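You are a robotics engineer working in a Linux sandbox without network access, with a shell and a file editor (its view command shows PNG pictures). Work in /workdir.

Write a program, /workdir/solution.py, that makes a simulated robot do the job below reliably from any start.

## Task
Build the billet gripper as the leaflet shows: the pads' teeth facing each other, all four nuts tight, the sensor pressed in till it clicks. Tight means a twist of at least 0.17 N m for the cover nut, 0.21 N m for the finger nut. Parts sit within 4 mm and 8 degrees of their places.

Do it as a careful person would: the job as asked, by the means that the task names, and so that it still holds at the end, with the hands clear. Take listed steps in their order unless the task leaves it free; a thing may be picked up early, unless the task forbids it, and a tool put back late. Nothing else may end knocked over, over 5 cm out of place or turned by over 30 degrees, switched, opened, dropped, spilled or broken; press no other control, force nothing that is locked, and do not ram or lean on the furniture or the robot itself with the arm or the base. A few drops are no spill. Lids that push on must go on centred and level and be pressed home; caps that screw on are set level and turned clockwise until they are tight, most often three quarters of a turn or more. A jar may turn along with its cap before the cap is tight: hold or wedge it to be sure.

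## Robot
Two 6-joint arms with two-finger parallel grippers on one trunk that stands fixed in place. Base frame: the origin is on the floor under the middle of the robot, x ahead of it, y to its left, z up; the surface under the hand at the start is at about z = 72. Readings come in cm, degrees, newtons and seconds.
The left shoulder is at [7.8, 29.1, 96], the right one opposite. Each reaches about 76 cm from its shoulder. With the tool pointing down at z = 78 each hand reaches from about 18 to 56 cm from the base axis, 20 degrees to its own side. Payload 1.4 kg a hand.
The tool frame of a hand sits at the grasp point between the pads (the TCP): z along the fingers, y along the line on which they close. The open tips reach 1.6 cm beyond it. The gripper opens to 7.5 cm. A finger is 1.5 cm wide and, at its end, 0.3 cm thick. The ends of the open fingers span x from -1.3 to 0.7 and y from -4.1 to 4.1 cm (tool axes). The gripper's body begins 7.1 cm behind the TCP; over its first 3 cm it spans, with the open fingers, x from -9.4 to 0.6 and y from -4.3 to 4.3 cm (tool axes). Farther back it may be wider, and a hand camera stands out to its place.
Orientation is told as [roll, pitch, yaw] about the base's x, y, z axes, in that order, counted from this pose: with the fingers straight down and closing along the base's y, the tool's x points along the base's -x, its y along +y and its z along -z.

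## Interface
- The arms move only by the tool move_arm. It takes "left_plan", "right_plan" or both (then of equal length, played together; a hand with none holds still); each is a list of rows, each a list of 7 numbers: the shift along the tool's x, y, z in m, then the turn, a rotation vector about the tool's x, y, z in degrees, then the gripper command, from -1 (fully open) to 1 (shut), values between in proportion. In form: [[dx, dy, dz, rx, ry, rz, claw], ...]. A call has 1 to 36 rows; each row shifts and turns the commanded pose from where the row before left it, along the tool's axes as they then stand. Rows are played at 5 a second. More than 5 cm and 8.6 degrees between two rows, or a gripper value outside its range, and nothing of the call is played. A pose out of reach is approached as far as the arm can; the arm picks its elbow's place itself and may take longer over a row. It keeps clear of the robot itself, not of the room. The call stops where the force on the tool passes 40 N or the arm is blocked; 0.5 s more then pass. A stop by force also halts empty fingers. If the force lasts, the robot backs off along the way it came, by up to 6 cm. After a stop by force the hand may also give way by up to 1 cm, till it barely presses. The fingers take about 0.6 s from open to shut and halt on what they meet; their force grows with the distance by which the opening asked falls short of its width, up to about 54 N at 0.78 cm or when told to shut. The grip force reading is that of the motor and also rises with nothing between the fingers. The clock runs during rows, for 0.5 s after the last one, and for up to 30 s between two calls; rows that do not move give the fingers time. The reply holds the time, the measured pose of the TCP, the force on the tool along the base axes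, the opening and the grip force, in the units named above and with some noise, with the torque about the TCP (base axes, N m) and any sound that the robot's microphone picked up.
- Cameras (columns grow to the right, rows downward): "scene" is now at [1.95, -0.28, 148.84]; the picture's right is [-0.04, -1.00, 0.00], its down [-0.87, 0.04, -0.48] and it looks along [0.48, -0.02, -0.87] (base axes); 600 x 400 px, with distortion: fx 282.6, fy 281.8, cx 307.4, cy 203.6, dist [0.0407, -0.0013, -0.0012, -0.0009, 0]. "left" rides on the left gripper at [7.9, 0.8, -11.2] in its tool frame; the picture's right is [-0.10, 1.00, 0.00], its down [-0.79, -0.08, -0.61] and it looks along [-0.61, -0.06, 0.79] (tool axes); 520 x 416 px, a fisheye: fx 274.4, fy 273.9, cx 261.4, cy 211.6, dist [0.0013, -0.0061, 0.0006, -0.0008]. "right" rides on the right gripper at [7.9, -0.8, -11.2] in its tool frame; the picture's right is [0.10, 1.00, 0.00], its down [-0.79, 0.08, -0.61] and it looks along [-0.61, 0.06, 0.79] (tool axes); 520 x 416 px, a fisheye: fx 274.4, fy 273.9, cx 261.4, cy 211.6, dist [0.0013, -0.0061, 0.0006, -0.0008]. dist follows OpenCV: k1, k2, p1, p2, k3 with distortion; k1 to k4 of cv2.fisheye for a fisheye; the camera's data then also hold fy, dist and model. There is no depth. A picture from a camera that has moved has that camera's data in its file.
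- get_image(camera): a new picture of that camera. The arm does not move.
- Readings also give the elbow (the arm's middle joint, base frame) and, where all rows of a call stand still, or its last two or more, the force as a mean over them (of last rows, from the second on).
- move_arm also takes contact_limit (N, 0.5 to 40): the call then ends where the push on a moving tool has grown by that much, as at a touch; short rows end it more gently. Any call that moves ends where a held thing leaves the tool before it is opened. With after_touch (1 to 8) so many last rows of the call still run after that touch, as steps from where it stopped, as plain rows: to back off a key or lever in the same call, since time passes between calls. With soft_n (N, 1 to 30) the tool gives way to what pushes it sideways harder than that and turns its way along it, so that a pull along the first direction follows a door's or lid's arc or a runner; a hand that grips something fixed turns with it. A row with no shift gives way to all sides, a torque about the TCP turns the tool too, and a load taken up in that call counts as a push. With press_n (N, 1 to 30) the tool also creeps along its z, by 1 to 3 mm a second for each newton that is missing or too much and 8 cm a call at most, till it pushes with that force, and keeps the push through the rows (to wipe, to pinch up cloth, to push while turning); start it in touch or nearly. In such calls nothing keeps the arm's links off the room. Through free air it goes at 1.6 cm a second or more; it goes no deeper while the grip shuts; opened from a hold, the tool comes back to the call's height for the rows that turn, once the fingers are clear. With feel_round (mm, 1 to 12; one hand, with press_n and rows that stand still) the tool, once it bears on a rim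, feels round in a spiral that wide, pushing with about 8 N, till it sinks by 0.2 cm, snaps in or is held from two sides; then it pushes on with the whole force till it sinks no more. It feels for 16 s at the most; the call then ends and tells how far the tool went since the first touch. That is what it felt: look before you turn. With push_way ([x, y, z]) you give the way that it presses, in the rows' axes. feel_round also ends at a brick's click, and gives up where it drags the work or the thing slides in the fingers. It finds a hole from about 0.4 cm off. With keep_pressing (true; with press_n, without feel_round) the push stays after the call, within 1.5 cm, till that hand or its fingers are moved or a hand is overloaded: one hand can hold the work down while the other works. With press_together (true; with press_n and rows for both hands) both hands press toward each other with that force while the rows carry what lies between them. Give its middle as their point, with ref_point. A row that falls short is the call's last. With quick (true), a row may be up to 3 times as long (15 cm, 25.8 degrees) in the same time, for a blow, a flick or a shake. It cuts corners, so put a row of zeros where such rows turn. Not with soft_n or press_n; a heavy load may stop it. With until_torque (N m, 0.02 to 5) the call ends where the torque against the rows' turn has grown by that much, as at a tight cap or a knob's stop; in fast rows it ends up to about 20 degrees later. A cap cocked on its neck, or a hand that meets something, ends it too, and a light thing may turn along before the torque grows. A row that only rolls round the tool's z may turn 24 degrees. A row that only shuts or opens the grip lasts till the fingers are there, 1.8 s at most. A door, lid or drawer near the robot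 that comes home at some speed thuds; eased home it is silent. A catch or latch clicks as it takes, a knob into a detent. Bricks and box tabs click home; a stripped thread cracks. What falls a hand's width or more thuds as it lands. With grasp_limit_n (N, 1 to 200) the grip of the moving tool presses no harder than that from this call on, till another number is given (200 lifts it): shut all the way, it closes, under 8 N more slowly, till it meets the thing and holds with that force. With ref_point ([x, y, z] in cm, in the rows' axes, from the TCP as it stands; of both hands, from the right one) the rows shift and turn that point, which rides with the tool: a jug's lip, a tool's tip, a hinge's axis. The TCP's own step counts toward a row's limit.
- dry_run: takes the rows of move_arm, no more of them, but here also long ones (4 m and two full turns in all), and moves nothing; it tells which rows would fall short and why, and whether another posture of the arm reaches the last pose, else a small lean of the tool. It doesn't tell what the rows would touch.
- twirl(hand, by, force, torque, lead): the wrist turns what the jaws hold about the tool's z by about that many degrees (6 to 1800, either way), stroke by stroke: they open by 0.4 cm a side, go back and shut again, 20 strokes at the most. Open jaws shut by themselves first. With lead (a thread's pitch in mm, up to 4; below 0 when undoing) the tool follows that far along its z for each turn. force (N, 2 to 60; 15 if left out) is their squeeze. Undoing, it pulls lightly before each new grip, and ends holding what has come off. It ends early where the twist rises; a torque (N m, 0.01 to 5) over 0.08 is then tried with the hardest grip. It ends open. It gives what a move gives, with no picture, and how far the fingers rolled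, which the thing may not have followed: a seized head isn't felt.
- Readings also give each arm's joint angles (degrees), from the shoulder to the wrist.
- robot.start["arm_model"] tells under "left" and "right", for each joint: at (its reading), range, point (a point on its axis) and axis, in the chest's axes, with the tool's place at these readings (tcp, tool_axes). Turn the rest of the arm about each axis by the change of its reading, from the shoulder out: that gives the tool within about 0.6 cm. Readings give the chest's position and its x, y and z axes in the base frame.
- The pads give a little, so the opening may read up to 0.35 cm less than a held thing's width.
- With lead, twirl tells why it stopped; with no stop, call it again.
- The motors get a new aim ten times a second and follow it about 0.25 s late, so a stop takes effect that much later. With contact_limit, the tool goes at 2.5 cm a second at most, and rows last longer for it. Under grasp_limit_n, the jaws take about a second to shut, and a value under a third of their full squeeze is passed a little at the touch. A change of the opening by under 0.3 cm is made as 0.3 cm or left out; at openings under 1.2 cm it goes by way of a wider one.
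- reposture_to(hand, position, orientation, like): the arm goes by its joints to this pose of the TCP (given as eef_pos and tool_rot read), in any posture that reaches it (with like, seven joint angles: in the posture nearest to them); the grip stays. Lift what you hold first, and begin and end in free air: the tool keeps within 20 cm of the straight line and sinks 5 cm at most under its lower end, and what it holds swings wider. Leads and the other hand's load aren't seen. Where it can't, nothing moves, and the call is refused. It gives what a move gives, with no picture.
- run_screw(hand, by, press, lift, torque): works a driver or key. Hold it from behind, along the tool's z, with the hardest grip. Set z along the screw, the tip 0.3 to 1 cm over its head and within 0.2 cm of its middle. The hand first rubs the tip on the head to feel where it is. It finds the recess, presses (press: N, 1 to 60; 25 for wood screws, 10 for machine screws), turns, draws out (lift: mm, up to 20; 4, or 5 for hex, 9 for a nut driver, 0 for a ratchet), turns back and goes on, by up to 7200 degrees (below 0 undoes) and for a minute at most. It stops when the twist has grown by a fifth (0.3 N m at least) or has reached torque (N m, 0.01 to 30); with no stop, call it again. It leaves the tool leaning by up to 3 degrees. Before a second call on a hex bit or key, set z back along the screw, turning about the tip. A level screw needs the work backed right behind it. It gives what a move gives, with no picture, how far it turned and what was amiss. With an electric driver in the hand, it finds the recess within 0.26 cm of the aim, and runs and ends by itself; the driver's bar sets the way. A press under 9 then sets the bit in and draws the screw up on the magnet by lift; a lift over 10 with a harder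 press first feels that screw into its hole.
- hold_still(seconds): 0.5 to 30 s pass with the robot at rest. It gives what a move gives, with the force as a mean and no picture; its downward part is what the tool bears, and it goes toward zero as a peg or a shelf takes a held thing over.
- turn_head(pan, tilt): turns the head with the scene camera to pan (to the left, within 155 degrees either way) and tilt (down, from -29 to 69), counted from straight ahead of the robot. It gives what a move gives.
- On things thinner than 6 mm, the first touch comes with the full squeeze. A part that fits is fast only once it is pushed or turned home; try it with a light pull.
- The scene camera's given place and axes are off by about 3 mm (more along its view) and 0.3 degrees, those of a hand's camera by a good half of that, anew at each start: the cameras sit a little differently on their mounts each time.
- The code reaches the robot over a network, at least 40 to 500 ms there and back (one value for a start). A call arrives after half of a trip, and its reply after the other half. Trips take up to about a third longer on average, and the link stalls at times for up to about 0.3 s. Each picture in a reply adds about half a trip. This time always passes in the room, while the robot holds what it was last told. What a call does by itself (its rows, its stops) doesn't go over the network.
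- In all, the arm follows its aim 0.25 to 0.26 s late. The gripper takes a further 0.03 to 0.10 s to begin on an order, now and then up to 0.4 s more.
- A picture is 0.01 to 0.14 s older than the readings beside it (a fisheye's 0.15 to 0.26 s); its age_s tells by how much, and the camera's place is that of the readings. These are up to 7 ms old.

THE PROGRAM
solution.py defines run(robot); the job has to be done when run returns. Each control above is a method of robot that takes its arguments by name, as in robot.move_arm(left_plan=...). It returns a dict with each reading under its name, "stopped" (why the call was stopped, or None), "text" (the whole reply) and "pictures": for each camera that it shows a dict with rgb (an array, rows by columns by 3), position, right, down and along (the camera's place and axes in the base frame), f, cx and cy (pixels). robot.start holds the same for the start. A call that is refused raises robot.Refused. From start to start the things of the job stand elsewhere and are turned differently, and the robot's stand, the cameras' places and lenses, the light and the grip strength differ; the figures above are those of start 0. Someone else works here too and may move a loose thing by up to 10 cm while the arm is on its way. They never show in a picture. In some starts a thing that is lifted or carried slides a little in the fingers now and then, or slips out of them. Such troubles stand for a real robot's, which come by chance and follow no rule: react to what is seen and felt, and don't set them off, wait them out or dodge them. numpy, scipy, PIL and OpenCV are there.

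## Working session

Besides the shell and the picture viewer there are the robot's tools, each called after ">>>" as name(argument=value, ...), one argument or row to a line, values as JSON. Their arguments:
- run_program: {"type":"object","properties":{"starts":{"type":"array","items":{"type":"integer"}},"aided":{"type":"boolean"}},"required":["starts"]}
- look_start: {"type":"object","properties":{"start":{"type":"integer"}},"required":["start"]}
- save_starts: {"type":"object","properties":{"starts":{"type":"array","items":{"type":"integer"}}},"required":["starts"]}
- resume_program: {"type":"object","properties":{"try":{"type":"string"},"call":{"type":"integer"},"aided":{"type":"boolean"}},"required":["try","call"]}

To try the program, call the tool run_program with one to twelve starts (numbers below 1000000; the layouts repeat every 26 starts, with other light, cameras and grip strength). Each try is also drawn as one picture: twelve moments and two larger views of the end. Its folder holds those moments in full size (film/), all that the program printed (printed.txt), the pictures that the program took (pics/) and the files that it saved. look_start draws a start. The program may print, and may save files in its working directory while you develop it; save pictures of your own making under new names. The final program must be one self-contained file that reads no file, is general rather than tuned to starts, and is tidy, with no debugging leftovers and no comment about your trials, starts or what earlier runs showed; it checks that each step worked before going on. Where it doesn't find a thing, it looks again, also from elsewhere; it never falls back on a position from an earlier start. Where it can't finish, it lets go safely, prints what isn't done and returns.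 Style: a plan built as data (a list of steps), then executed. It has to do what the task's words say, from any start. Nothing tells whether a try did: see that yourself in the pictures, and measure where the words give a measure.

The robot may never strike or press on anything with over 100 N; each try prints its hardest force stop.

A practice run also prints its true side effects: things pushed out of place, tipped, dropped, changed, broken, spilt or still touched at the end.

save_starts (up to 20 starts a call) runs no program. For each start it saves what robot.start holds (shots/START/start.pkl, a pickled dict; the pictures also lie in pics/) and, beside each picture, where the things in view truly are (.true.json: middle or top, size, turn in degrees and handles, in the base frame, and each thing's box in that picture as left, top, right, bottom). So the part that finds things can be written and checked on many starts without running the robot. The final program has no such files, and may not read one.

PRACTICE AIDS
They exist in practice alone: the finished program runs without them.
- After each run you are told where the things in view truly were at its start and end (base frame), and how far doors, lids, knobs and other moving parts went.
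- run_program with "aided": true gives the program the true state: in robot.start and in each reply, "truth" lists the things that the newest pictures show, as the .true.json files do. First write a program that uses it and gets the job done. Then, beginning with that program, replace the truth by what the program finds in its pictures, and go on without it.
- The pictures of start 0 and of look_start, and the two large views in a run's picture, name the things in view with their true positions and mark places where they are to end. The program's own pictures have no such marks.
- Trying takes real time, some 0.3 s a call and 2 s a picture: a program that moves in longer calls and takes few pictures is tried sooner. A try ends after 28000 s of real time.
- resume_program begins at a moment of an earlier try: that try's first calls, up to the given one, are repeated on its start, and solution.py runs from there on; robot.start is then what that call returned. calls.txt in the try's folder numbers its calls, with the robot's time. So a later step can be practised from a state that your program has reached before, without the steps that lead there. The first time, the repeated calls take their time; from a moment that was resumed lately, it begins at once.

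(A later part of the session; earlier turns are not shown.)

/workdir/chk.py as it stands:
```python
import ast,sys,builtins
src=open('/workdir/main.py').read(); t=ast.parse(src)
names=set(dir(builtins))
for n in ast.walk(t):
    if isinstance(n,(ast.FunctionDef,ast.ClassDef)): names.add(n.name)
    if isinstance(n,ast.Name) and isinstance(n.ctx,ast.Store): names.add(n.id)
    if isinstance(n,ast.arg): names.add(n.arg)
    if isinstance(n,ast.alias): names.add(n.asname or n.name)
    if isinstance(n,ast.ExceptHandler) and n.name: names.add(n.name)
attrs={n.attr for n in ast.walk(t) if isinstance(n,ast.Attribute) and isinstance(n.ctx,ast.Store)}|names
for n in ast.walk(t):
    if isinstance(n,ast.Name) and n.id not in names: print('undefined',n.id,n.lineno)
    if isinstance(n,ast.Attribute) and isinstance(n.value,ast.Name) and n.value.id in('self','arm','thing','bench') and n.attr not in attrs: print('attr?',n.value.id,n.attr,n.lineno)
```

```bash
cd /workdir; ls; wc src/*.py; cat build.sh; cat dev.py
```

```text
H.pkl
__pycache__
a1.pkl
a1.py
a10.py
a11.py
a2.py
a3.py
a4.py
a5.py
a6.py
a7.py
a8.py
a9.py
ba.py
ba0.py
build.sh
camT.pkl
chk.py
dev.py
dry.pkl
ds.py
e1.py
ed.py
geo.py
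hT.pkl
hT1.0.pkl
hT1.3.pkl
hT1.5.pkl
hT1.8.pkl
hT2.2.pkl
kin.py
main.py
models.py
mont.py
mot.py
pics
plot.py
rf.py
runs
shots
solution.py
src
src_037
src_041
src_045
start0
t1.py
t10.py
t11.py
t12.py
t13.py
t14.py
t15.py
t16.py
t17.py
t18.py
t19.py
t2.py
t20.py
t21.py
t22.py
t23.py
t24.py
t3.py
t4.py
t5.py
t6.py
t7.py
t8.py
t9.py
tr.py
v
v.png
vis.py
   182   1020   6602 src/1_geo.py
   285   1692  12529 src/2_shapes.py
   301   2131  17317 src/3_pictures.py
   358   2202  18133 src/4_state.py
   154   1189   8855 src/5_plan.py
   304   1929  17176 src/6_look.py
   471   2625  24447 src/7_fit.py
   222   1247  11332 src/8_nuts.py
    51    285   2545 src/9_steps.py
  2328  14320 118936 total
cat /workdir/src/[0-9]*.py > /workdir/main.py
python /workdir/chk.py
"""development helpers: tracing, drawing, state saving"""
import sys,pickle,time,os,traceback
import main
from main import *
np.set_printoptions(precision=2,suppress=True,linewidth=220)
class Spy:
    def __init__(s,robot): s._r=robot; s.calls=0; s.start=robot.start; s.Refused=robot.Refused; s.truth=None; s.npic=0; s.time=0
    def __getattr__(s,n):
        if n.startswith('_'): raise AttributeError(n)
        f=getattr(s._r,n)
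        def g(**k):
            r=f(**k); s.calls+=1; s.npic+=n=='get_image'; s.time=r.get('time',s.time)
            if r.get("truth"): s.truth=r["truth"]
            extra=[l for l in r['text'].split('\n') if not l.startswith(('left','right','chest','head','time','stops so'))]
            if extra and n!='get_image': print('   #%d %s: %s'%(s.calls,n,extra))
            return r
        return g
TRUE={'piston':'piston','slider':'slider','cover':'plate','cover nut':'cover nut','finger':'gripper finger','finger nut':'finger nut','pad':'pad','sensor':'sensor'}
ROUTE=[]; QUIET=set(); SPY=[None]; SAVE=[True]
def overlay(picture,items,size=420,gain=1.4):
    a=np.clip(255*(picture.rgb[:,:,::-1]/255.*gain)**0.8,0,255).astype(np.uint8)
    U=np.vstack([picture.outline(sh,T,o)[1] for sh,T,o in items]+[np.zeros((0,2))]); h,w=a.shape[:2]
    c=(max(0,int(U[:,0].min())-14),max(0,int(U[:,1].min())-14),min(w,int(U[:,0].max())+14),min(h,int(U[:,1].max())+14)) if len(U) else (0,0,w,h)
    k=size/max(c[2]-c[0],c[3]-c[1]); a=cv2.resize(a[c[1]:c[3],c[0]:c[2]],None,fx=k,fy=k,interpolation=cv2.INTER_CUBIC)
    for u in (U-c[:2]+.5)*k-.5: cv2.circle(a,(int(u[0]*16),int(u[1]*16)),13,(0,0,255),-1,cv2.LINE_AA,4)
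    return a[::-1,::-1].copy() if picture.fisheye else a
def trace(what,*a):
    c=SPY[0].calls if SPY[0] else 0
    if what=='measure':
        picture,thing,fit,blur,surprise=a
        if SPY[0] and picture.arm:
            with open('meas.pkl','ab') as f: pickle.dump(dict(c=c,arm=picture.arm.name,q=picture.arm.q,cmd=picture.arm.command,mount=picture.arm.mount,kind=thing.kind.name,held=thing.holder and thing.holder.name,T=fit.pose,told=fit.told,quality=fit.quality,npic=SPY[0].npic),f)
        if thing.kind.name not in QUIET or surprise>3.5 or fit.quality<.55: print('  #%d %s sees %s%s q%.2f n%d blur %.1f surprise %.1f'%(c,picture.arm.name[0] if picture.arm else 'head',thing.kind.name,'(held)' if thing.holder else '',fit.quality,fit.amount,blur,surprise))
        if SAVE[0]:
            os.makedirs('m',exist_ok=True); im=overlay(picture,[(thing.kind.shape,fit.pose,thing)]); cv2.putText(im,'%d q%.2f'%(c,fit.quality),(3,14),0,.5,(0,255,255),1); cv2.imwrite('m/%04d_%s.jpg'%(c,thing.kind.name.replace(' ','')),im)
    elif what=='route': ROUTE.append(a[0]); del ROUTE[:-18]
    elif what=='trouble': save(a[0],'t%d'%c); traceback.print_exc(limit=-4,file=sys.stdout) if 'free way' in str(sys.exc_info()[1]) else 0
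    elif what=='done':
        save(a[0],str(a[1]))
        if a[1]==0: stock(a[0])
        else: tru(a[0],TRUE[STEPS[a[1]-1].kind.name])
    else: print('#%d'%c,what,*[np.round(x,2) if isinstance(x,(float,np.floating)) else x for x in a])
main.trace=trace
def spy(robot): SPY[0]=Spy(robot); return SPY[0]
KINDS={k.name:k for k in PARTS+(HOUSING,BLOCK)}
class P(pickle.Pickler):
    def persistent_id(s,o):
        if isinstance(o,Kind): return o.name
        if isinstance(o,Spy): return 'robot'
        if isinstance(o,Step): return '#'+o.name
class U(pickle.Unpickler):
    def persistent_load(s,i): return SPY[0] if i=='robot' else next(s for s in STEPS if s.name==i[1:]) if i[0]=='#' else KINDS[i]
def save(b,tag):
    with open('state_%s.pkl'%tag,'wb') as f: P(f).dump((b,SPY[0].calls))
    print('== saved',tag,'at call',SPY[0].calls,'time',SPY[0].time,'real %.0f'%(time.time()-T0))
def load(run,tag):
    b,c=U(open('/workdir/runs/%s/state_%s.pkl'%(run,tag),'rb')).load()
    if SPY[0]: SPY[0].calls=c
    b.knowledge.arms=b.arms; b.__class__=Builder
    for a in b.arms: a.barred=getattr(a,'barred',[]); a.backlash=getattr(a,'backlash',np.zeros(6)); a.rest=aim((22,54*a.side,99),55*a.side,0)
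    if not hasattr(b,'paper'): b.paper=np.zeros(EXTENT,bool)
    b.last_seen=getattr(b,'last_seen',{})
    for t in b.knowledge.things: t.missed=getattr(t,'missed',[])
    for s in STEPS:
        if s.name in b.built: b.built[s.name].step=s
    return b
def fresh(robot):
    b=Builder(robot); b.survey(); b.built['housing']=b.housing; stock(b)
    for a in b.arms: b.calibrate(a); b.park(a)
    print(b.housing.pose[:3,3],heading(b.housing.pose),[b.knowledge.errors[a.slot][[0,1,2,3,4,5,24,25,26]] for a in b.arms])
    return b
def tru(b,name):
    for t in SPY[0].truth or []:
        if name in t['name']: print('   TRUE',t['name'],t['centre'],t['yaw'],t['tilt'])
def heading(T,k=0): return np.arctan2(T[1,k],T[0,k])/RAD
def stock(b):
    print('stock:','; '.join('%s %.2f %s %.0f'%(t.kind.name,t.score,t.centre().round(1),heading(t.world(),2*(t.kind is SENSOR))) for t in b.knowledge.things))
T0=time.time()

def meas(run):
    out=[]
    with open('/workdir/runs/%s/meas.pkl'%run,'rb') as f:
        while True:
            try: out.append(pickle.load(f))
            except EOFError: return out

_play=Arm.play; LOUD=[False]
def play(self,*c,**k):
    c0,q0=self.command.copy(),self.q.copy(); r=_play(self,*c,**k)
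    with open('play.pkl','ab') as f: pickle.dump(dict(c=SPY[0].calls,arm=self.name,c0=c0,q0=q0,c1=self.command.copy(),q1=self.q.copy(),n=len(c),k=k,load=self.load and self.load.kind.name,force=self.reply[self.name+'_force'],torque=self.reply[self.name+'_torque'],opening=self.opening),f)
    if LOUD[0]: print('   #%d dc'%SPY[0].calls,self.command-c0,'dq',self.q-q0,'lag',self.command-self.q)
    return r
Arm.play=play
def plays(run):
    out=[]
    with open('/workdir/runs/%s/play.pkl'%run,'rb') as f:
        while True:
            try: out.append(pickle.load(f))
            except EOFError: return out
_follow=Arm.follow
def follow(self,*r,**k):
    a=r[-2] if len(r)>1 else self.q; res=_follow(self,*r,**k)
    if r:
      with open('follow.pkl','ab') as f: pickle.dump(dict(c=SPY[0].calls,arm=self.name,a=a,b=r[-1],q=self.q,cmd=self.command,k=k,load=self.load and self.load.kind.name,com=None if self.load is None else apply(self.load.pose,self.load.kind.middle),by=sys._getframe(1).f_code.co_name+'/'+sys._getframe(2).f_code.co_name),f)
    return res
Arm.follow=follow
def logs(run,name):
    out=[]
    try:
      with open('/workdir/runs/%s/%s.pkl'%(run,name),'rb') as f:
        while True: out.append(pickle.load(f))
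    except (EOFError,FileNotFoundError): return out
def snap(b,a,name,point=None,r=70,k=4):
    p=b.picture(a); im=np.clip(255*(p.rgb[:,:,::-1]/255.*1.4)**0.75,0,255).astype(np.uint8)
    if point is not None:
        u=p.project(apply(inverse(b.camera(p)),point)); im=cv2.resize(cv2.getRectSubPix(im,(2*r,2*r),(float(u[0]),float(u[1]))),None,fx=k,fy=k,interpolation=cv2.INTER_CUBIC)
    cv2.imwrite('s_%s.png'%name,im[::-1,::-1] if a else im)

def go(robot,run=None,k=0,upto=13):
    robot=spy(robot); QUIET.update(KINDS)
    if run is None: return main.run(robot)
    b=load(run,str(k))
    if k==0: persist(b,lambda:b.clear_for(STEPS))
    for i in range(k,upto):
        persist(b,lambda:STEPS[i].action(b,STEPS[i])); trace('done',b,i+1)
    if upto==13: b.finish()
    return b

NM={'wedge piston':PISTON,'cover plate':COVER,'jaw slider':SLIDER,'gripper finger':FINGER,'toothed pad':PAD,'cover nut':COVER_NUT,'finger nut':FINGER_NUT,'jaw sensor':SENSOR}
def verdict():
    r=SPY[0]; r.get_image(camera='scene'); T=r.truth or []
    c=[t for t in T if t['name']=='cover plate']
    if not c: return 'no cover seen'
    h=min((shift(*c[0]['centre'][:2],72)@turn('z',a) for a in (0,-45,45)),key=lambda h:abs((heading(h)+90-c[0]['yaw']+90)%180-90)); out=[]
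    for s in STEPS:
        p=apply(h@place_in_housing(s),s.kind.middle); o=[np.array(t['centre'])-p for t in T if NM.get(t['name']) is s.kind]
        d=min(o,key=np.linalg.norm) if o else None
        if d is None or np.linalg.norm(d)>.22: out.append('%s %s'%(s.name,'unseen' if d is None else d.round(1)))
    return '; '.join(out)
def full(robot,*a,**k):
    import resource
    keep=sys.stdout; sys.stdout=open('log.txt','w',buffering=1)
    try: go(robot,*a,**k); v=verdict()
    except Exception: traceback.print_exc(file=sys.stdout); v='CRASH '+traceback.format_exc()[-300:]
    sys.stdout.close(); sys.stdout=keep
    L=[l.strip()[:110] for l in open('log.txt') if l.startswith(('Trouble','Not done','The hands'))]
    print('\n'.join(L[:8])); print('OFF:',v,'| cpu %.0f real %.0f MB %.0f'%(time.process_time(),time.time()-T0,resource.getrusage(0).ru_maxrss/1e3))
```

```bash
cd /workdir; cat src/1_*.py src/2_*.py
```

```text
"""Builds the billet gripper as the leaflet shows.

The head camera finds the housing and the loose parts, the hand cameras measure them closely, and a
Kalman filter learns the errors of the arms from those pictures. Lengths are in cm, joint angles in
degrees, poses are 4x4 matrices in the base frame.
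"""
from collections import namedtuple
from itertools import product

import cv2
import numpy as np
from scipy.spatial import ConvexHull
from scipy.spatial.transform import Rotation

TABLE = 72.0
UP = np.array([0.0, 0.0, 1.0])
RAD = np.pi / 180


def trace(*what):
    pass


class Trouble(Exception):
    """A step did not work out."""


# ---------------------------------------------------------------- rigid motions

def pose(place=(0, 0, 0), axes=np.eye(3)):
    T = np.eye(4)
    T[:3, :3], T[:3, 3] = axes, place
    return T


def shift(x=0.0, y=0.0, z=0.0):
    return pose((x, y, z))


def twist(v):
    """The pose that shifts by v[:3] and turns by the rotation vector v[3:]."""
    return pose(v[:3], cv2.Rodrigues(np.array(v[3:], float))[0])


def untwist(T):
    return np.r_[T[:3, 3], Rotation.from_matrix(T[:3, :3]).as_rotvec()]


def turn(axis, degrees):
    c, s = np.cos(degrees * RAD), np.sin(degrees * RAD)
    i, j = {'x': (1, 2), 'y': (2, 0), 'z': (0, 1)}[axis]
    T = np.zeros((*np.shape(c), 4, 4)) + np.eye(4)
    T[..., i, i], T[..., i, j], T[..., j, i], T[..., j, j] = c, -s, s, c
    return T


def inverse(T):
    return pose(-T[:3, :3].T @ T[:3, 3], T[:3, :3].T)


def apply(T, points):
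    return np.asarray(points, float) @ T[:3, :3].T + T[:3, 3]


def adjoint(T):
    A = np.zeros((6, 6))
    A[:3, :3] = A[3:, 3:] = T[:3, :3]
    A[:3, 3:] = np.cross(T[:3, 3], T[:3, :3].T).T
    return A


def gap(A, B):
    """Distance and angle in degrees between two poses."""
    v = untwist(inverse(A) @ B)
    return np.linalg.norm(v[:3]), np.linalg.norm(v[3:]) / RAD


def spread(*sigmas):
    """Covariance of a pose from three lengths and three angles in degrees."""
    return np.diag((np.array(sigmas, float) * [1, 1, 1, RAD, RAD, RAD]) ** 2)


def ramp(x, low, high):
    return np.clip((x - low) / (high - low), 0, 1)


# ---------------------------------------------------------------- kinematics

SIDES = {'left': 1.0, 'right': -1.0}
DOWN = turn('y', 180)
LOWEST = np.array([-148.0, -88, 17, -88, 2, -118])
HIGHEST = np.array([173.0, 118, 175, 88, 178, 118])
UPPER, FORE, CROOK, WRIST = 26.4, np.hypot(24.5, 6.0), np.arctan2(6.0, 24.5), 7.404
TOOL = np.array([4.4, 0.0, 16.635])
STIFFNESS = np.array([80.0, 80, 80, 10, 10, 10]) * RAD
FRICTION = np.array([0.26, 0.11, 0.46, 0.4, 0.38, 0.38])
GEAR_LOSS = np.array([0, 0.1, 0, 0, 0, 0])


def shoulder(side):
    return np.array([6.01, 30 * side, 96.01])


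def frames(side, q):
    """The frame after each joint, for one or many sets of joint angles."""
    q = np.moveaxis(q, -1, 0)
    base = pose(shoulder(side)) @ turn('z', -side * q[0])
    upper = base @ shift(2) @ turn('y', q[1])
    fore = upper @ shift(z=UPPER) @ turn('y', q[2])
    link = fore @ shift(-6, 0, 24.5) @ turn('y', q[3] - 180)
    wrist = link @ shift(z=-WRIST) @ turn('x', side * (q[4] - 90))
    return base, upper, fore, link, wrist, wrist @ turn('z', side * q[5])


def forward(side, q):
    return frames(side, q)[-1] @ DOWN @ pose(TOOL)


def chain(side, q):
    """The tool's pose, and a point on and the direction of each joint's axis."""
    all_frames = np.array(frames(side, q))
    signs = np.array([-side, 1, 1, 1, side, side])[:, None]
    return all_frames[-1] @ DOWN @ pose(TOOL), all_frames[:, :3, 3], signs * all_frames[range(6), :3, [2, 1, 1, 1, 0, 2]]


def jacobian(side, q, point):
    """Shift of a point that rides with the tool, and the tool's turn, for one degree of each joint."""
    _, points, axes = chain(side, q)
    return np.vstack([np.cross(axes, point - points).T, axes.T]) * RAD


def joints(side, T):
    """Joint angles for one or many tool poses; NaN where the arm is too short."""
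    R = T[..., :3, :3]
    x, y, z = np.moveaxis(T[..., :3, 3] - R @ TOOL - shoulder(side), -1, 0)
    pan = np.arctan2(y, x)
    c, s = np.cos(pan)[..., None], np.sin(pan)[..., None]
    out, across = c * R[..., 0, :] + s * R[..., 1, :], c * R[..., 1, :] - s * R[..., 0, :]
    pitch = np.arctan2(-out[..., 2], -R[..., 2, 2])
    r, z = np.hypot(x, y) - 2 + WRIST * np.sin(pitch), z + WRIST * np.cos(pitch)
    k = (r * r + z * z - UPPER ** 2 - FORE ** 2) / (2 * UPPER * FORE)
    bend = np.arccos(np.where(np.abs(k) <= 1, k, np.nan))
    lift = np.arctan2(r, z) - np.arctan2(FORE * np.sin(bend), UPPER + FORE * np.cos(bend))
    lean, roll = np.arcsin(np.clip(across[..., 2], -1, 1)), np.arctan2(-across[..., 0], across[..., 1])
    return np.stack([-side * pan, lift, bend + CROOK, pitch + np.pi - lift - bend - CROOK,
                     np.pi / 2 + side * lean, side * roll], -1) / RAD


def room(q):
    """Degrees left to the nearest joint limit; negative when out of reach."""
    return np.nan_to_num(np.minimum(q - LOWEST, HIGHEST - q).min(-1), nan=-90.0)


HULL = np.array([(x, k * y, z) for k in (1, -1) for x, y, z in (
    (0.7, 4.1, 1.6), (-0.5, 4.1, 1.6), (-4, 4.7, -1.5), (0.7, 4.7, -2), (0.7, 6.2, -5.5), (-4, 6.2, -5.5), (-9, 6.2, -6.3),
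    (0.7, 2.4, -9.5), (-9.4, 2.4, -9.5), (-4.4, 3.6, -15), (-8, 0, -15), (-0.8, 0, -15), (4, 1, -11.5),
    (8.8, 1.5, -10.3), (10, 1.5, -12.1), (8.4, 1.5, -13.6))])


def from_body(tools):
    """The distance of a hand from the robot's shelf and shoulders, for one or many tool poses."""
    x, y, z = np.moveaxis(tools[..., :3, :3] @ HULL.T + tools[..., :3, 3:], -2, 0)
    shelf = np.array([x - 14.9, np.abs(y) - 42.8, np.abs(z - 82.1) - 3])
    column = np.array([np.hypot(x - 6.2, np.abs(y) - 30) - 4.4, np.abs(z - 89.6) - 9.7])
    return np.min([np.linalg.norm(np.maximum(d, 0), axis=0) + np.minimum(d.max(0), 0) for d in (shelf, column)], (0, -1))


def gravity_load(side, q):
    """Rough torque of the arm's own weight on each joint, in N m."""
    tool, points, axes = chain(side, q)
    masses = ((1, (points[1] + points[2]) / 2, 1.3), (2, (points[2] + points[3]) / 2, 1.0),
              (3, (points[3] + points[4]) / 2, 0.45), (4, points[4], 0.4), (5, points[4] + 7 * tool[:3, 2], 0.75))
    load = np.zeros(6)
    for last, centre, mass in masses:
        load[:last + 1] += (axes * np.cross(centre - points, -UP)).sum(1)[:last + 1] * mass * 0.0981
    return load


def aim(place, heading, tilt):
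    """Tool pose whose fingers lean from straight down towards the heading."""
    return pose(place) @ turn('z', heading) @ turn('y', -tilt) @ DOWN


# ---------------------------------------------------------------- shapes

Solid = namedtuple('Solid', 'corners planes colour marks')


def circle(x, y, r, z, n=12):
    a = np.arange(n) * 2 * np.pi / n
    return np.c_[x + r * np.cos(a), y + r * np.sin(a), np.full(n, z)]


def square(x0, x1, y0, y1, z):
    return np.array([(x0, y0, z), (x1, y0, z), (x1, y1, z), (x0, y1, z)], float)


class Shape:
    """A thing as coloured convex solids, with sample points on the edges that a camera can see."""

    def __init__(self, step=0.15):
        self.step, self.solids, self.cones = step, [], []
        self.points, self.tangents, self.faces = np.zeros((0, 3)), np.zeros((0, 3)), np.zeros((0, 6))

    def add_edge(self, points, tangents, faces=np.zeros(6)):
        self.points = np.vstack([self.points, points])
        self.tangents = np.vstack([self.tangents, np.broadcast_to(tangents, points.shape)])
        self.faces = np.vstack([self.faces, np.tile(faces, (len(points), 1))])

    def line(self, a, b, faces=np.zeros(6)):
        """With the normals of its two faces, the line counts only where it is on the outline."""
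        length = np.linalg.norm(b - a)
        n = max(1, round(length / self.step))
        self.add_edge(a + np.outer(np.arange(1, n + 1) / (n + 1), b - a), (b - a) / length, faces)

    def loop(self, corners, outline=0):
        for i, side in enumerate([(-1, 0), (0, -1), (1, 0), (0, 1)]):
            self.line(corners[i], corners[i - 1], [*side, 0, 0, 0, outline])

    def ring(self, x, y, r, z):
        n = max(12, round(2 * np.pi * r / self.step))
        self.add_edge(circle(x, y, r, z, n), np.cross(UP, circle(0, 0, 1, 0, n)))

    def solid(self, colour, *corners):
        corners = np.vstack(corners)
        self.solids.append(Solid(corners, np.unique(ConvexHull(corners).equations.round(5), axis=0), colour, []))

    def box(self, colour, x0, x1, y0, y1, z0, z1):
        foot, top = square(x0, x1, y0, y1, z0), square(x0, x1, y0, y1, z1)
        self.solid(colour, foot, top)
        self.loop(foot)
        self.loop(top)
        for a, b in zip(foot, top):
            self.line(a, b)

    def rod(self, colour, r, z0, z1, x=0.0, y=0.0, taper=0.0, rims='top foot'):
        self.solid(colour, circle(x, y, r, z0), circle(x, y, r - taper, z1))
        n = max(1, round((z1 - z0) / self.step))
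        self.cones.append((x, y, r, taper / (z1 - z0), z0, (np.arange(n) + 0.5) / n * (z1 - z0)))
        if 'top' in rims:
            self.ring(x, y, r - taper, z1)
        if 'foot' in rims:
            self.ring(x, y, r, z0)

    def hole(self, x, y, r, z):
        self.ring(x, y, r, z)
        self.solids[-1].marks.append((circle(x, y, r, z), None))

    def window(self, corners, colour=None):
        self.loop(corners)
        self.solids[-1].marks.append((corners, colour))

    def corners(self):
        return np.vstack([solid.corners for solid in self.solids])

    def edges(self, eye):
        """Points and directions of the fixed edges and of the round parts' outlines."""
        points, tangents = [self.points], [self.tangents]
        for x, y, r, slope, z0, z in self.cones:
            towards = np.arctan2(eye[1] - y, eye[0] - x)
            half = np.arccos(np.clip((r - slope * (eye[2] - z0)) / np.hypot(eye[0] - x, eye[1] - y), -1, 1))
            for a in (towards - half, towards + half):
                c, s = np.cos(a), np.sin(a)
                points.append(np.c_[x + (r - slope * z) * c, y + (r - slope * z) * s, z0 + z])
                tangents.append(np.tile(np.array([-slope * c, -slope * s, 1]) / np.hypot(1, slope), (len(z), 1)))
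        return np.vstack(points), np.vstack(tangents)

    def holds(self, points):
        """Which points lie inside a solid, and not in one of its holes."""
        inside = np.zeros(len(points), bool)
        for solid in self.solids:
            within = (points @ solid.planes[:, :3].T + solid.planes[:, 3] < 0).all(1)
            for corners, _ in solid.marks:
                within &= ((points < corners.min(0)) | (points > corners.max(0)))[:, :2].any(1)
            inside |= within
        return inside

    def hides(self, points, eye, grow=-0.015):
        """Which points the solids cover, seen from the eye."""
        hidden = np.zeros(len(points), bool)
        for solid in self.solids:
            normals = solid.planes[:, :3].T
            rate = (eye - points) @ normals
            t = (grow - solid.planes[:, 3] - points @ normals) / np.where(np.abs(rate) < 1e-9, 1e-9, rate)
            hidden |= np.where(rate < 0, t, 0).max(1) < np.where(rate >= 0, t, 1).min(1)
        return hidden


def housing_shape():
    """x points to the back, y to the left; the label and the sensor's bracket are at the front."""
    s = Shape(0.3)
    foot, top = square(-5.5, 5.5, -12, 12, 0), square(-5.5, 5.5, -12, 12, 0.58)
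    s.solid('teal', foot, top)
    s.loop(foot, -1)
    s.loop(top, 1)
    s.solid('metal', circle(0, 0, 4.1, 0.58), circle(0, 0, 4.1, 1.92))
    s.box('metal', -2.81, 2.81, -10, 10, 1.92, 6.46)
    s.window(square(-1.3, 1.3, -6.55, 6.55, 6.46), 'dark')
    s.loop(np.array([(-2.83, 2.99, 2.72), (-2.83, 9.05, 2.72), (-2.83, 9.05, 4.45), (-2.83, 2.99, 4.45)]))
    s.box('metal', -5.19, -2.81, -9.41, -7.02, 3.92, 5.84)
    s.hole(-4.09, -8.22, 0.63, 5.84)
    for y in (8.62, -8.62):
        s.rod('metal', 0.25, 6.46, 8.55, y=y, rims='top')
    return s


def block_shape():
    s = Shape(0.2)
    s.box('white', -1.8, 1.8, -2.2, 2.2, 0, 2.15)
    s.hole(0, 0, 0.66, 2.15)
    return s


def piston_shape():
    s = Shape()
    s.rod('yellow', 1.25, 0, 1.5)
    s.rod('yellow', 1.25, 1.5, 3.5, taper=0.675, rims='')
    s.rod('yellow', 0.575, 3.5, 6.62, rims='')
    s.rod('yellow', 0.575, 6.62, 6.8, taper=0.1, rims='top')
    return s


def slider_shape():
    s = Shape()
    s.box('grey', -2.45, 2.45, -1.25, 1.25, 0, 1.85)
    s.box('grey', -1.37, 1.37, -1.05, 1.05, 1.85, 3.05)
    s.box('grey', -0.77, 0.77, -0.77, 0.77, 3.05, 4.35)
    s.rod('grey', 0.36, 4.35, 5.6, rims='top')
    return s


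def cover_shape():
    s = Shape(0.25)
    s.box('grey', -10, 10, -2.8, 2.8, 0, 1)
    s.hole(0, 0, 0.69, 1)
    for side in (1, -1):
        s.hole(side * 8.61, 0, 0.36, 1)
        s.window(square(side * 3.95 - 1.66, side * 3.95 + 1.66, -1.19, 1.19, 1))
    return s


def finger_shape():
    s = Shape(0.2)
    s.box('blue', -1.39, 1.39, 2.41, 5.55, 0, 1.5)
    s.window(square(-0.86, 0.86, 3.1, 4.82, 1.5))
    s.box('blue', -1.08, 1.08, -1.72, 2.41, 0, 1.45)
    s.box('blue', -1.08, 1.08, -5.55, -1.72, 0, 0.55)
    for y in (-2.74, -4.65):
        s.rod('grey', 0.23, 0.55, 1.7, y=y, rims='top')
    return s


def pad_shape():
    """The teeth face along x."""
    s = Shape()
    s.box('orange', -1.5, 1.18, -1.7, 1.7, 0, 1.6)
    for y in (0.955, -0.955):
        s.hole(-0.41, y, 0.28, 1.6)
    s.solid('dark', square(1.18, 1.5, -1.7, 1.7, 0), square(1.18, 1.5, -1.7, 1.7, 1.55))
    return s


def nut_shape(colour, r, height, bore):
    s = Shape()
    s.rod(colour, r, 0.38, height)
    s.hole(0, 0, bore, height)
    s.rod(colour, 0.735 * r, 0, 0.38, rims='foot')
    return s


def sensor_shape():
    """z runs from the end that goes into the bracket to the metal tip."""
    s = Shape(0.12)
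    s.rod('green', 0.58, 0.05, 1.78)
    s.rod('grey', 0.83, 1.78, 2.15)
    s.rod('green', 0.69, 2.15, 4.32)
    s.rod('grey', 0.45, 4.32, 5.05)
    return s


FINGER_OUTLINE = np.array([(0.7, -6.3, 2.45), (0.7, -5.5, 2.45), (0.7, -3, 1.3), (0.7, -1, 0.7), (0.7, 1.1, 0.35),
                           (0.45, 1.6, 0.3), (-0.5, 1.6, 0.3), (-1.3, 0.9, 0.35), (-3.4, -1, 0.7),
                           (-5.6, -3, 1.3), (-8.4, -5.5, 2.45), (-9, -6.3, 2.45)])


def gripper_shape(opening):
    s = Shape()
    for side in (1, -1):
        for outline in (FINGER_OUTLINE[2:-2], FINGER_OUTLINE[[0, 1, 2, -3, -2, -1]]):
            s.solid('dark', [(x, side * (opening / 2 + k * thick), z) for x, z, thick in outline for k in (0, 1)])
    s.solid('dark', square(-9.4, 0.7, -5.2, 5.2, -20), square(-9.4, 0.7, -5.2, 5.2, -6.3))
    return s


def fingertips_shape():
    """The outline of the wide open fingers as the hand's own camera sees it."""
    s = Shape(0.08)
    outline = np.array([(-5.6, 4.19, -3), (-3.4, 3.96, -1), (-1.3, 3.79, 0.9), (-0.45, 3.78, 1.6), (0.49, 3.78, 1.6),
                        (0.53, 4.03, 1.6), (0.7, 4.055, 1), (0.7, 4.37, -1), (0.7, 5.14, -3)])
    for line in (outline, outline * [1, -1, 1]):
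        for a, b in zip(line, line[1:]):
            s.line(a, b)
    return s


def resting(shape, attitude):
    """The pose, over the origin, in which a shape with this attitude lies on z = 0."""
    corners = apply(attitude, shape.corners())
    return pose(np.r_[-(corners.min(0) + corners.max(0))[:2] / 2, -corners[:, 2].min()]) @ attitude


# A grip closes through a point of the thing, along its y turned by `across`. A skewed grip lets the thing
# swing round as the jaws shut. `short` is how far over its seat it has to be let go; None: not for seating.
Grip = namedtuple('Grip', 'point across width cost skew short', defaults=(0, 0, 0))
ROUND = tuple(range(0, 360, 15))


class Kind:
    """A sort of thing: how it looks, the turns that leave it the same, how it can lie and be held."""

    def __init__(self, name, shape, count=1, spins=(0,), weight=0.0, attitudes=(np.eye(4),), grips=(), nose=(0, 0, 0), lean=0.2):
        self.name, self.shape, self.count, self.spins, self.grips = name, shape, count, spins, grips
        self.colour, self.nose, self.weight, self.lean = shape.solids[0].colour, nose, weight, lean
        self.rests = [resting(shape, attitude) for attitude in attitudes]
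        corners = shape.corners()
        self.middle = (corners.min(0) + corners.max(0)) / 2
        self.size = np.ptp(corners, axis=0)

    def attitude(self, T):
        """The number of the rest that is nearest to this pose."""
        return int(np.argmax([max(rest[2, :3] @ (T @ turn('z', spin))[2, :3] for spin in self.spins) for rest in self.rests]))

    def way_up(self, T):
        """The rests through which the thing can be rolled from this pose to the usual one."""
        k = self.attitude(T)
        return [rest for rest in self.rests[:k + 1] if abs(np.cross(rest[2, :3], self.rests[k][2, :3])[2]) < 0.1]

    def period(self, rest):
        """The turn about the vertical after which the thing looks the same again; 0 if it always does."""
        if abs(rest[2, 2]) < 0.99:
            return 360
        return 0 if self.spins == ROUND else 360 // len(self.spins)


FINGERTIPS = fingertips_shape()
HOUSING = Kind('housing', housing_shape())
BLOCK = Kind('block', block_shape(), spins=(0, 180))
PISTON = Kind('piston', piston_shape(), 1, ROUND, 1.4, [np.eye(4), turn('y', 97.7)], [Grip((0, 0, 5.4), 0, 1.1)])
SLIDER = Kind('slider', slider_shape(), 2, (0, 180), 2.5, [np.eye(4), turn('x', 90), turn('y', 90), turn('y', 119)], [
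    Grip((0, 0, 3.05), 0, 2.1), Grip((0, 0, 3.05), 90, 2.74),
    *(Grip((0, 0, 5.2), across, 0.72, 2, short=None) for across in range(0, 180, 15))])
COVER = Kind('cover', cover_shape(), 1, (0, 180), 2.6, grips=[
    *(Grip((x, 0, 0.9), 0, 5.6, abs(x) / 2) for x in (0, -2, 2, -4, 4)), Grip((0, 0, 1.2), 90, 4.58, 6, short=0.8),
    *(Grip((x, 0, 0.9), 0, 5.6, 4 + abs(x) / 2, short=None) for x in (-6, 6))])
COVER_NUT = Kind('cover nut', nut_shape('dark', 1.165, 1.4, 0.33), 2, ROUND, 0.2, grips=[Grip((0, 0, 1.05), 0, 2.4)])
FINGER = Kind('finger', finger_shape(), 2, weight=0.6, nose=(0, 3.96, 0), lean=5, grips=[
    Grip((0, 3.96, 0.95), 90, 2.78), Grip((0, 0.2, 0.95), 90, 2.16, short=None),
    *(Grip((0, 0.2, 0.95), 90, 2.16, 2 + abs(skew) / 20, skew, None) for skew in (-40, -20, 20, 40)),
    *(Grip((0, -2.74, 1.45), across, 0.46, 6, short=None) for across in (-30, 0, 30))])
FINGER_NUT = Kind('finger nut', nut_shape('yellow', 1.567, 1.5, 0.42), 2, ROUND, 0.3, grips=[Grip((0, 0, 1.05), 0, 3.2)])
PAD = Kind('pad', pad_shape(), 2, weight=0.3, nose=(-0.41, 0, 0), grips=[
    Grip((0, 0, 1.0), 90, 3.0), Grip((-0.2, 0, 1.0), 0, 3.4, 0.3),
    *(Grip((0, 0, 1.0), side * across, 4.45, 3 + abs(across - 41) / 10, short=None) for across in (31, 41, 51) for side in (1, -1))])
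SENSOR = Kind('sensor', sensor_shape(), 1, ROUND, 0.15, attitudes=[turn('y', 94)], lean=3, grips=[
    Grip((0, 0, 3.3), 0, 1.42), *(Grip((0, 0, 3.3), 0, 1.42, 2 + abs(skew) / 20, skew, None) for skew in (-45, -25, 25, 45))])
PARTS = (PISTON, SLIDER, COVER, COVER_NUT, FINGER, FINGER_NUT, PAD, SENSOR)
```

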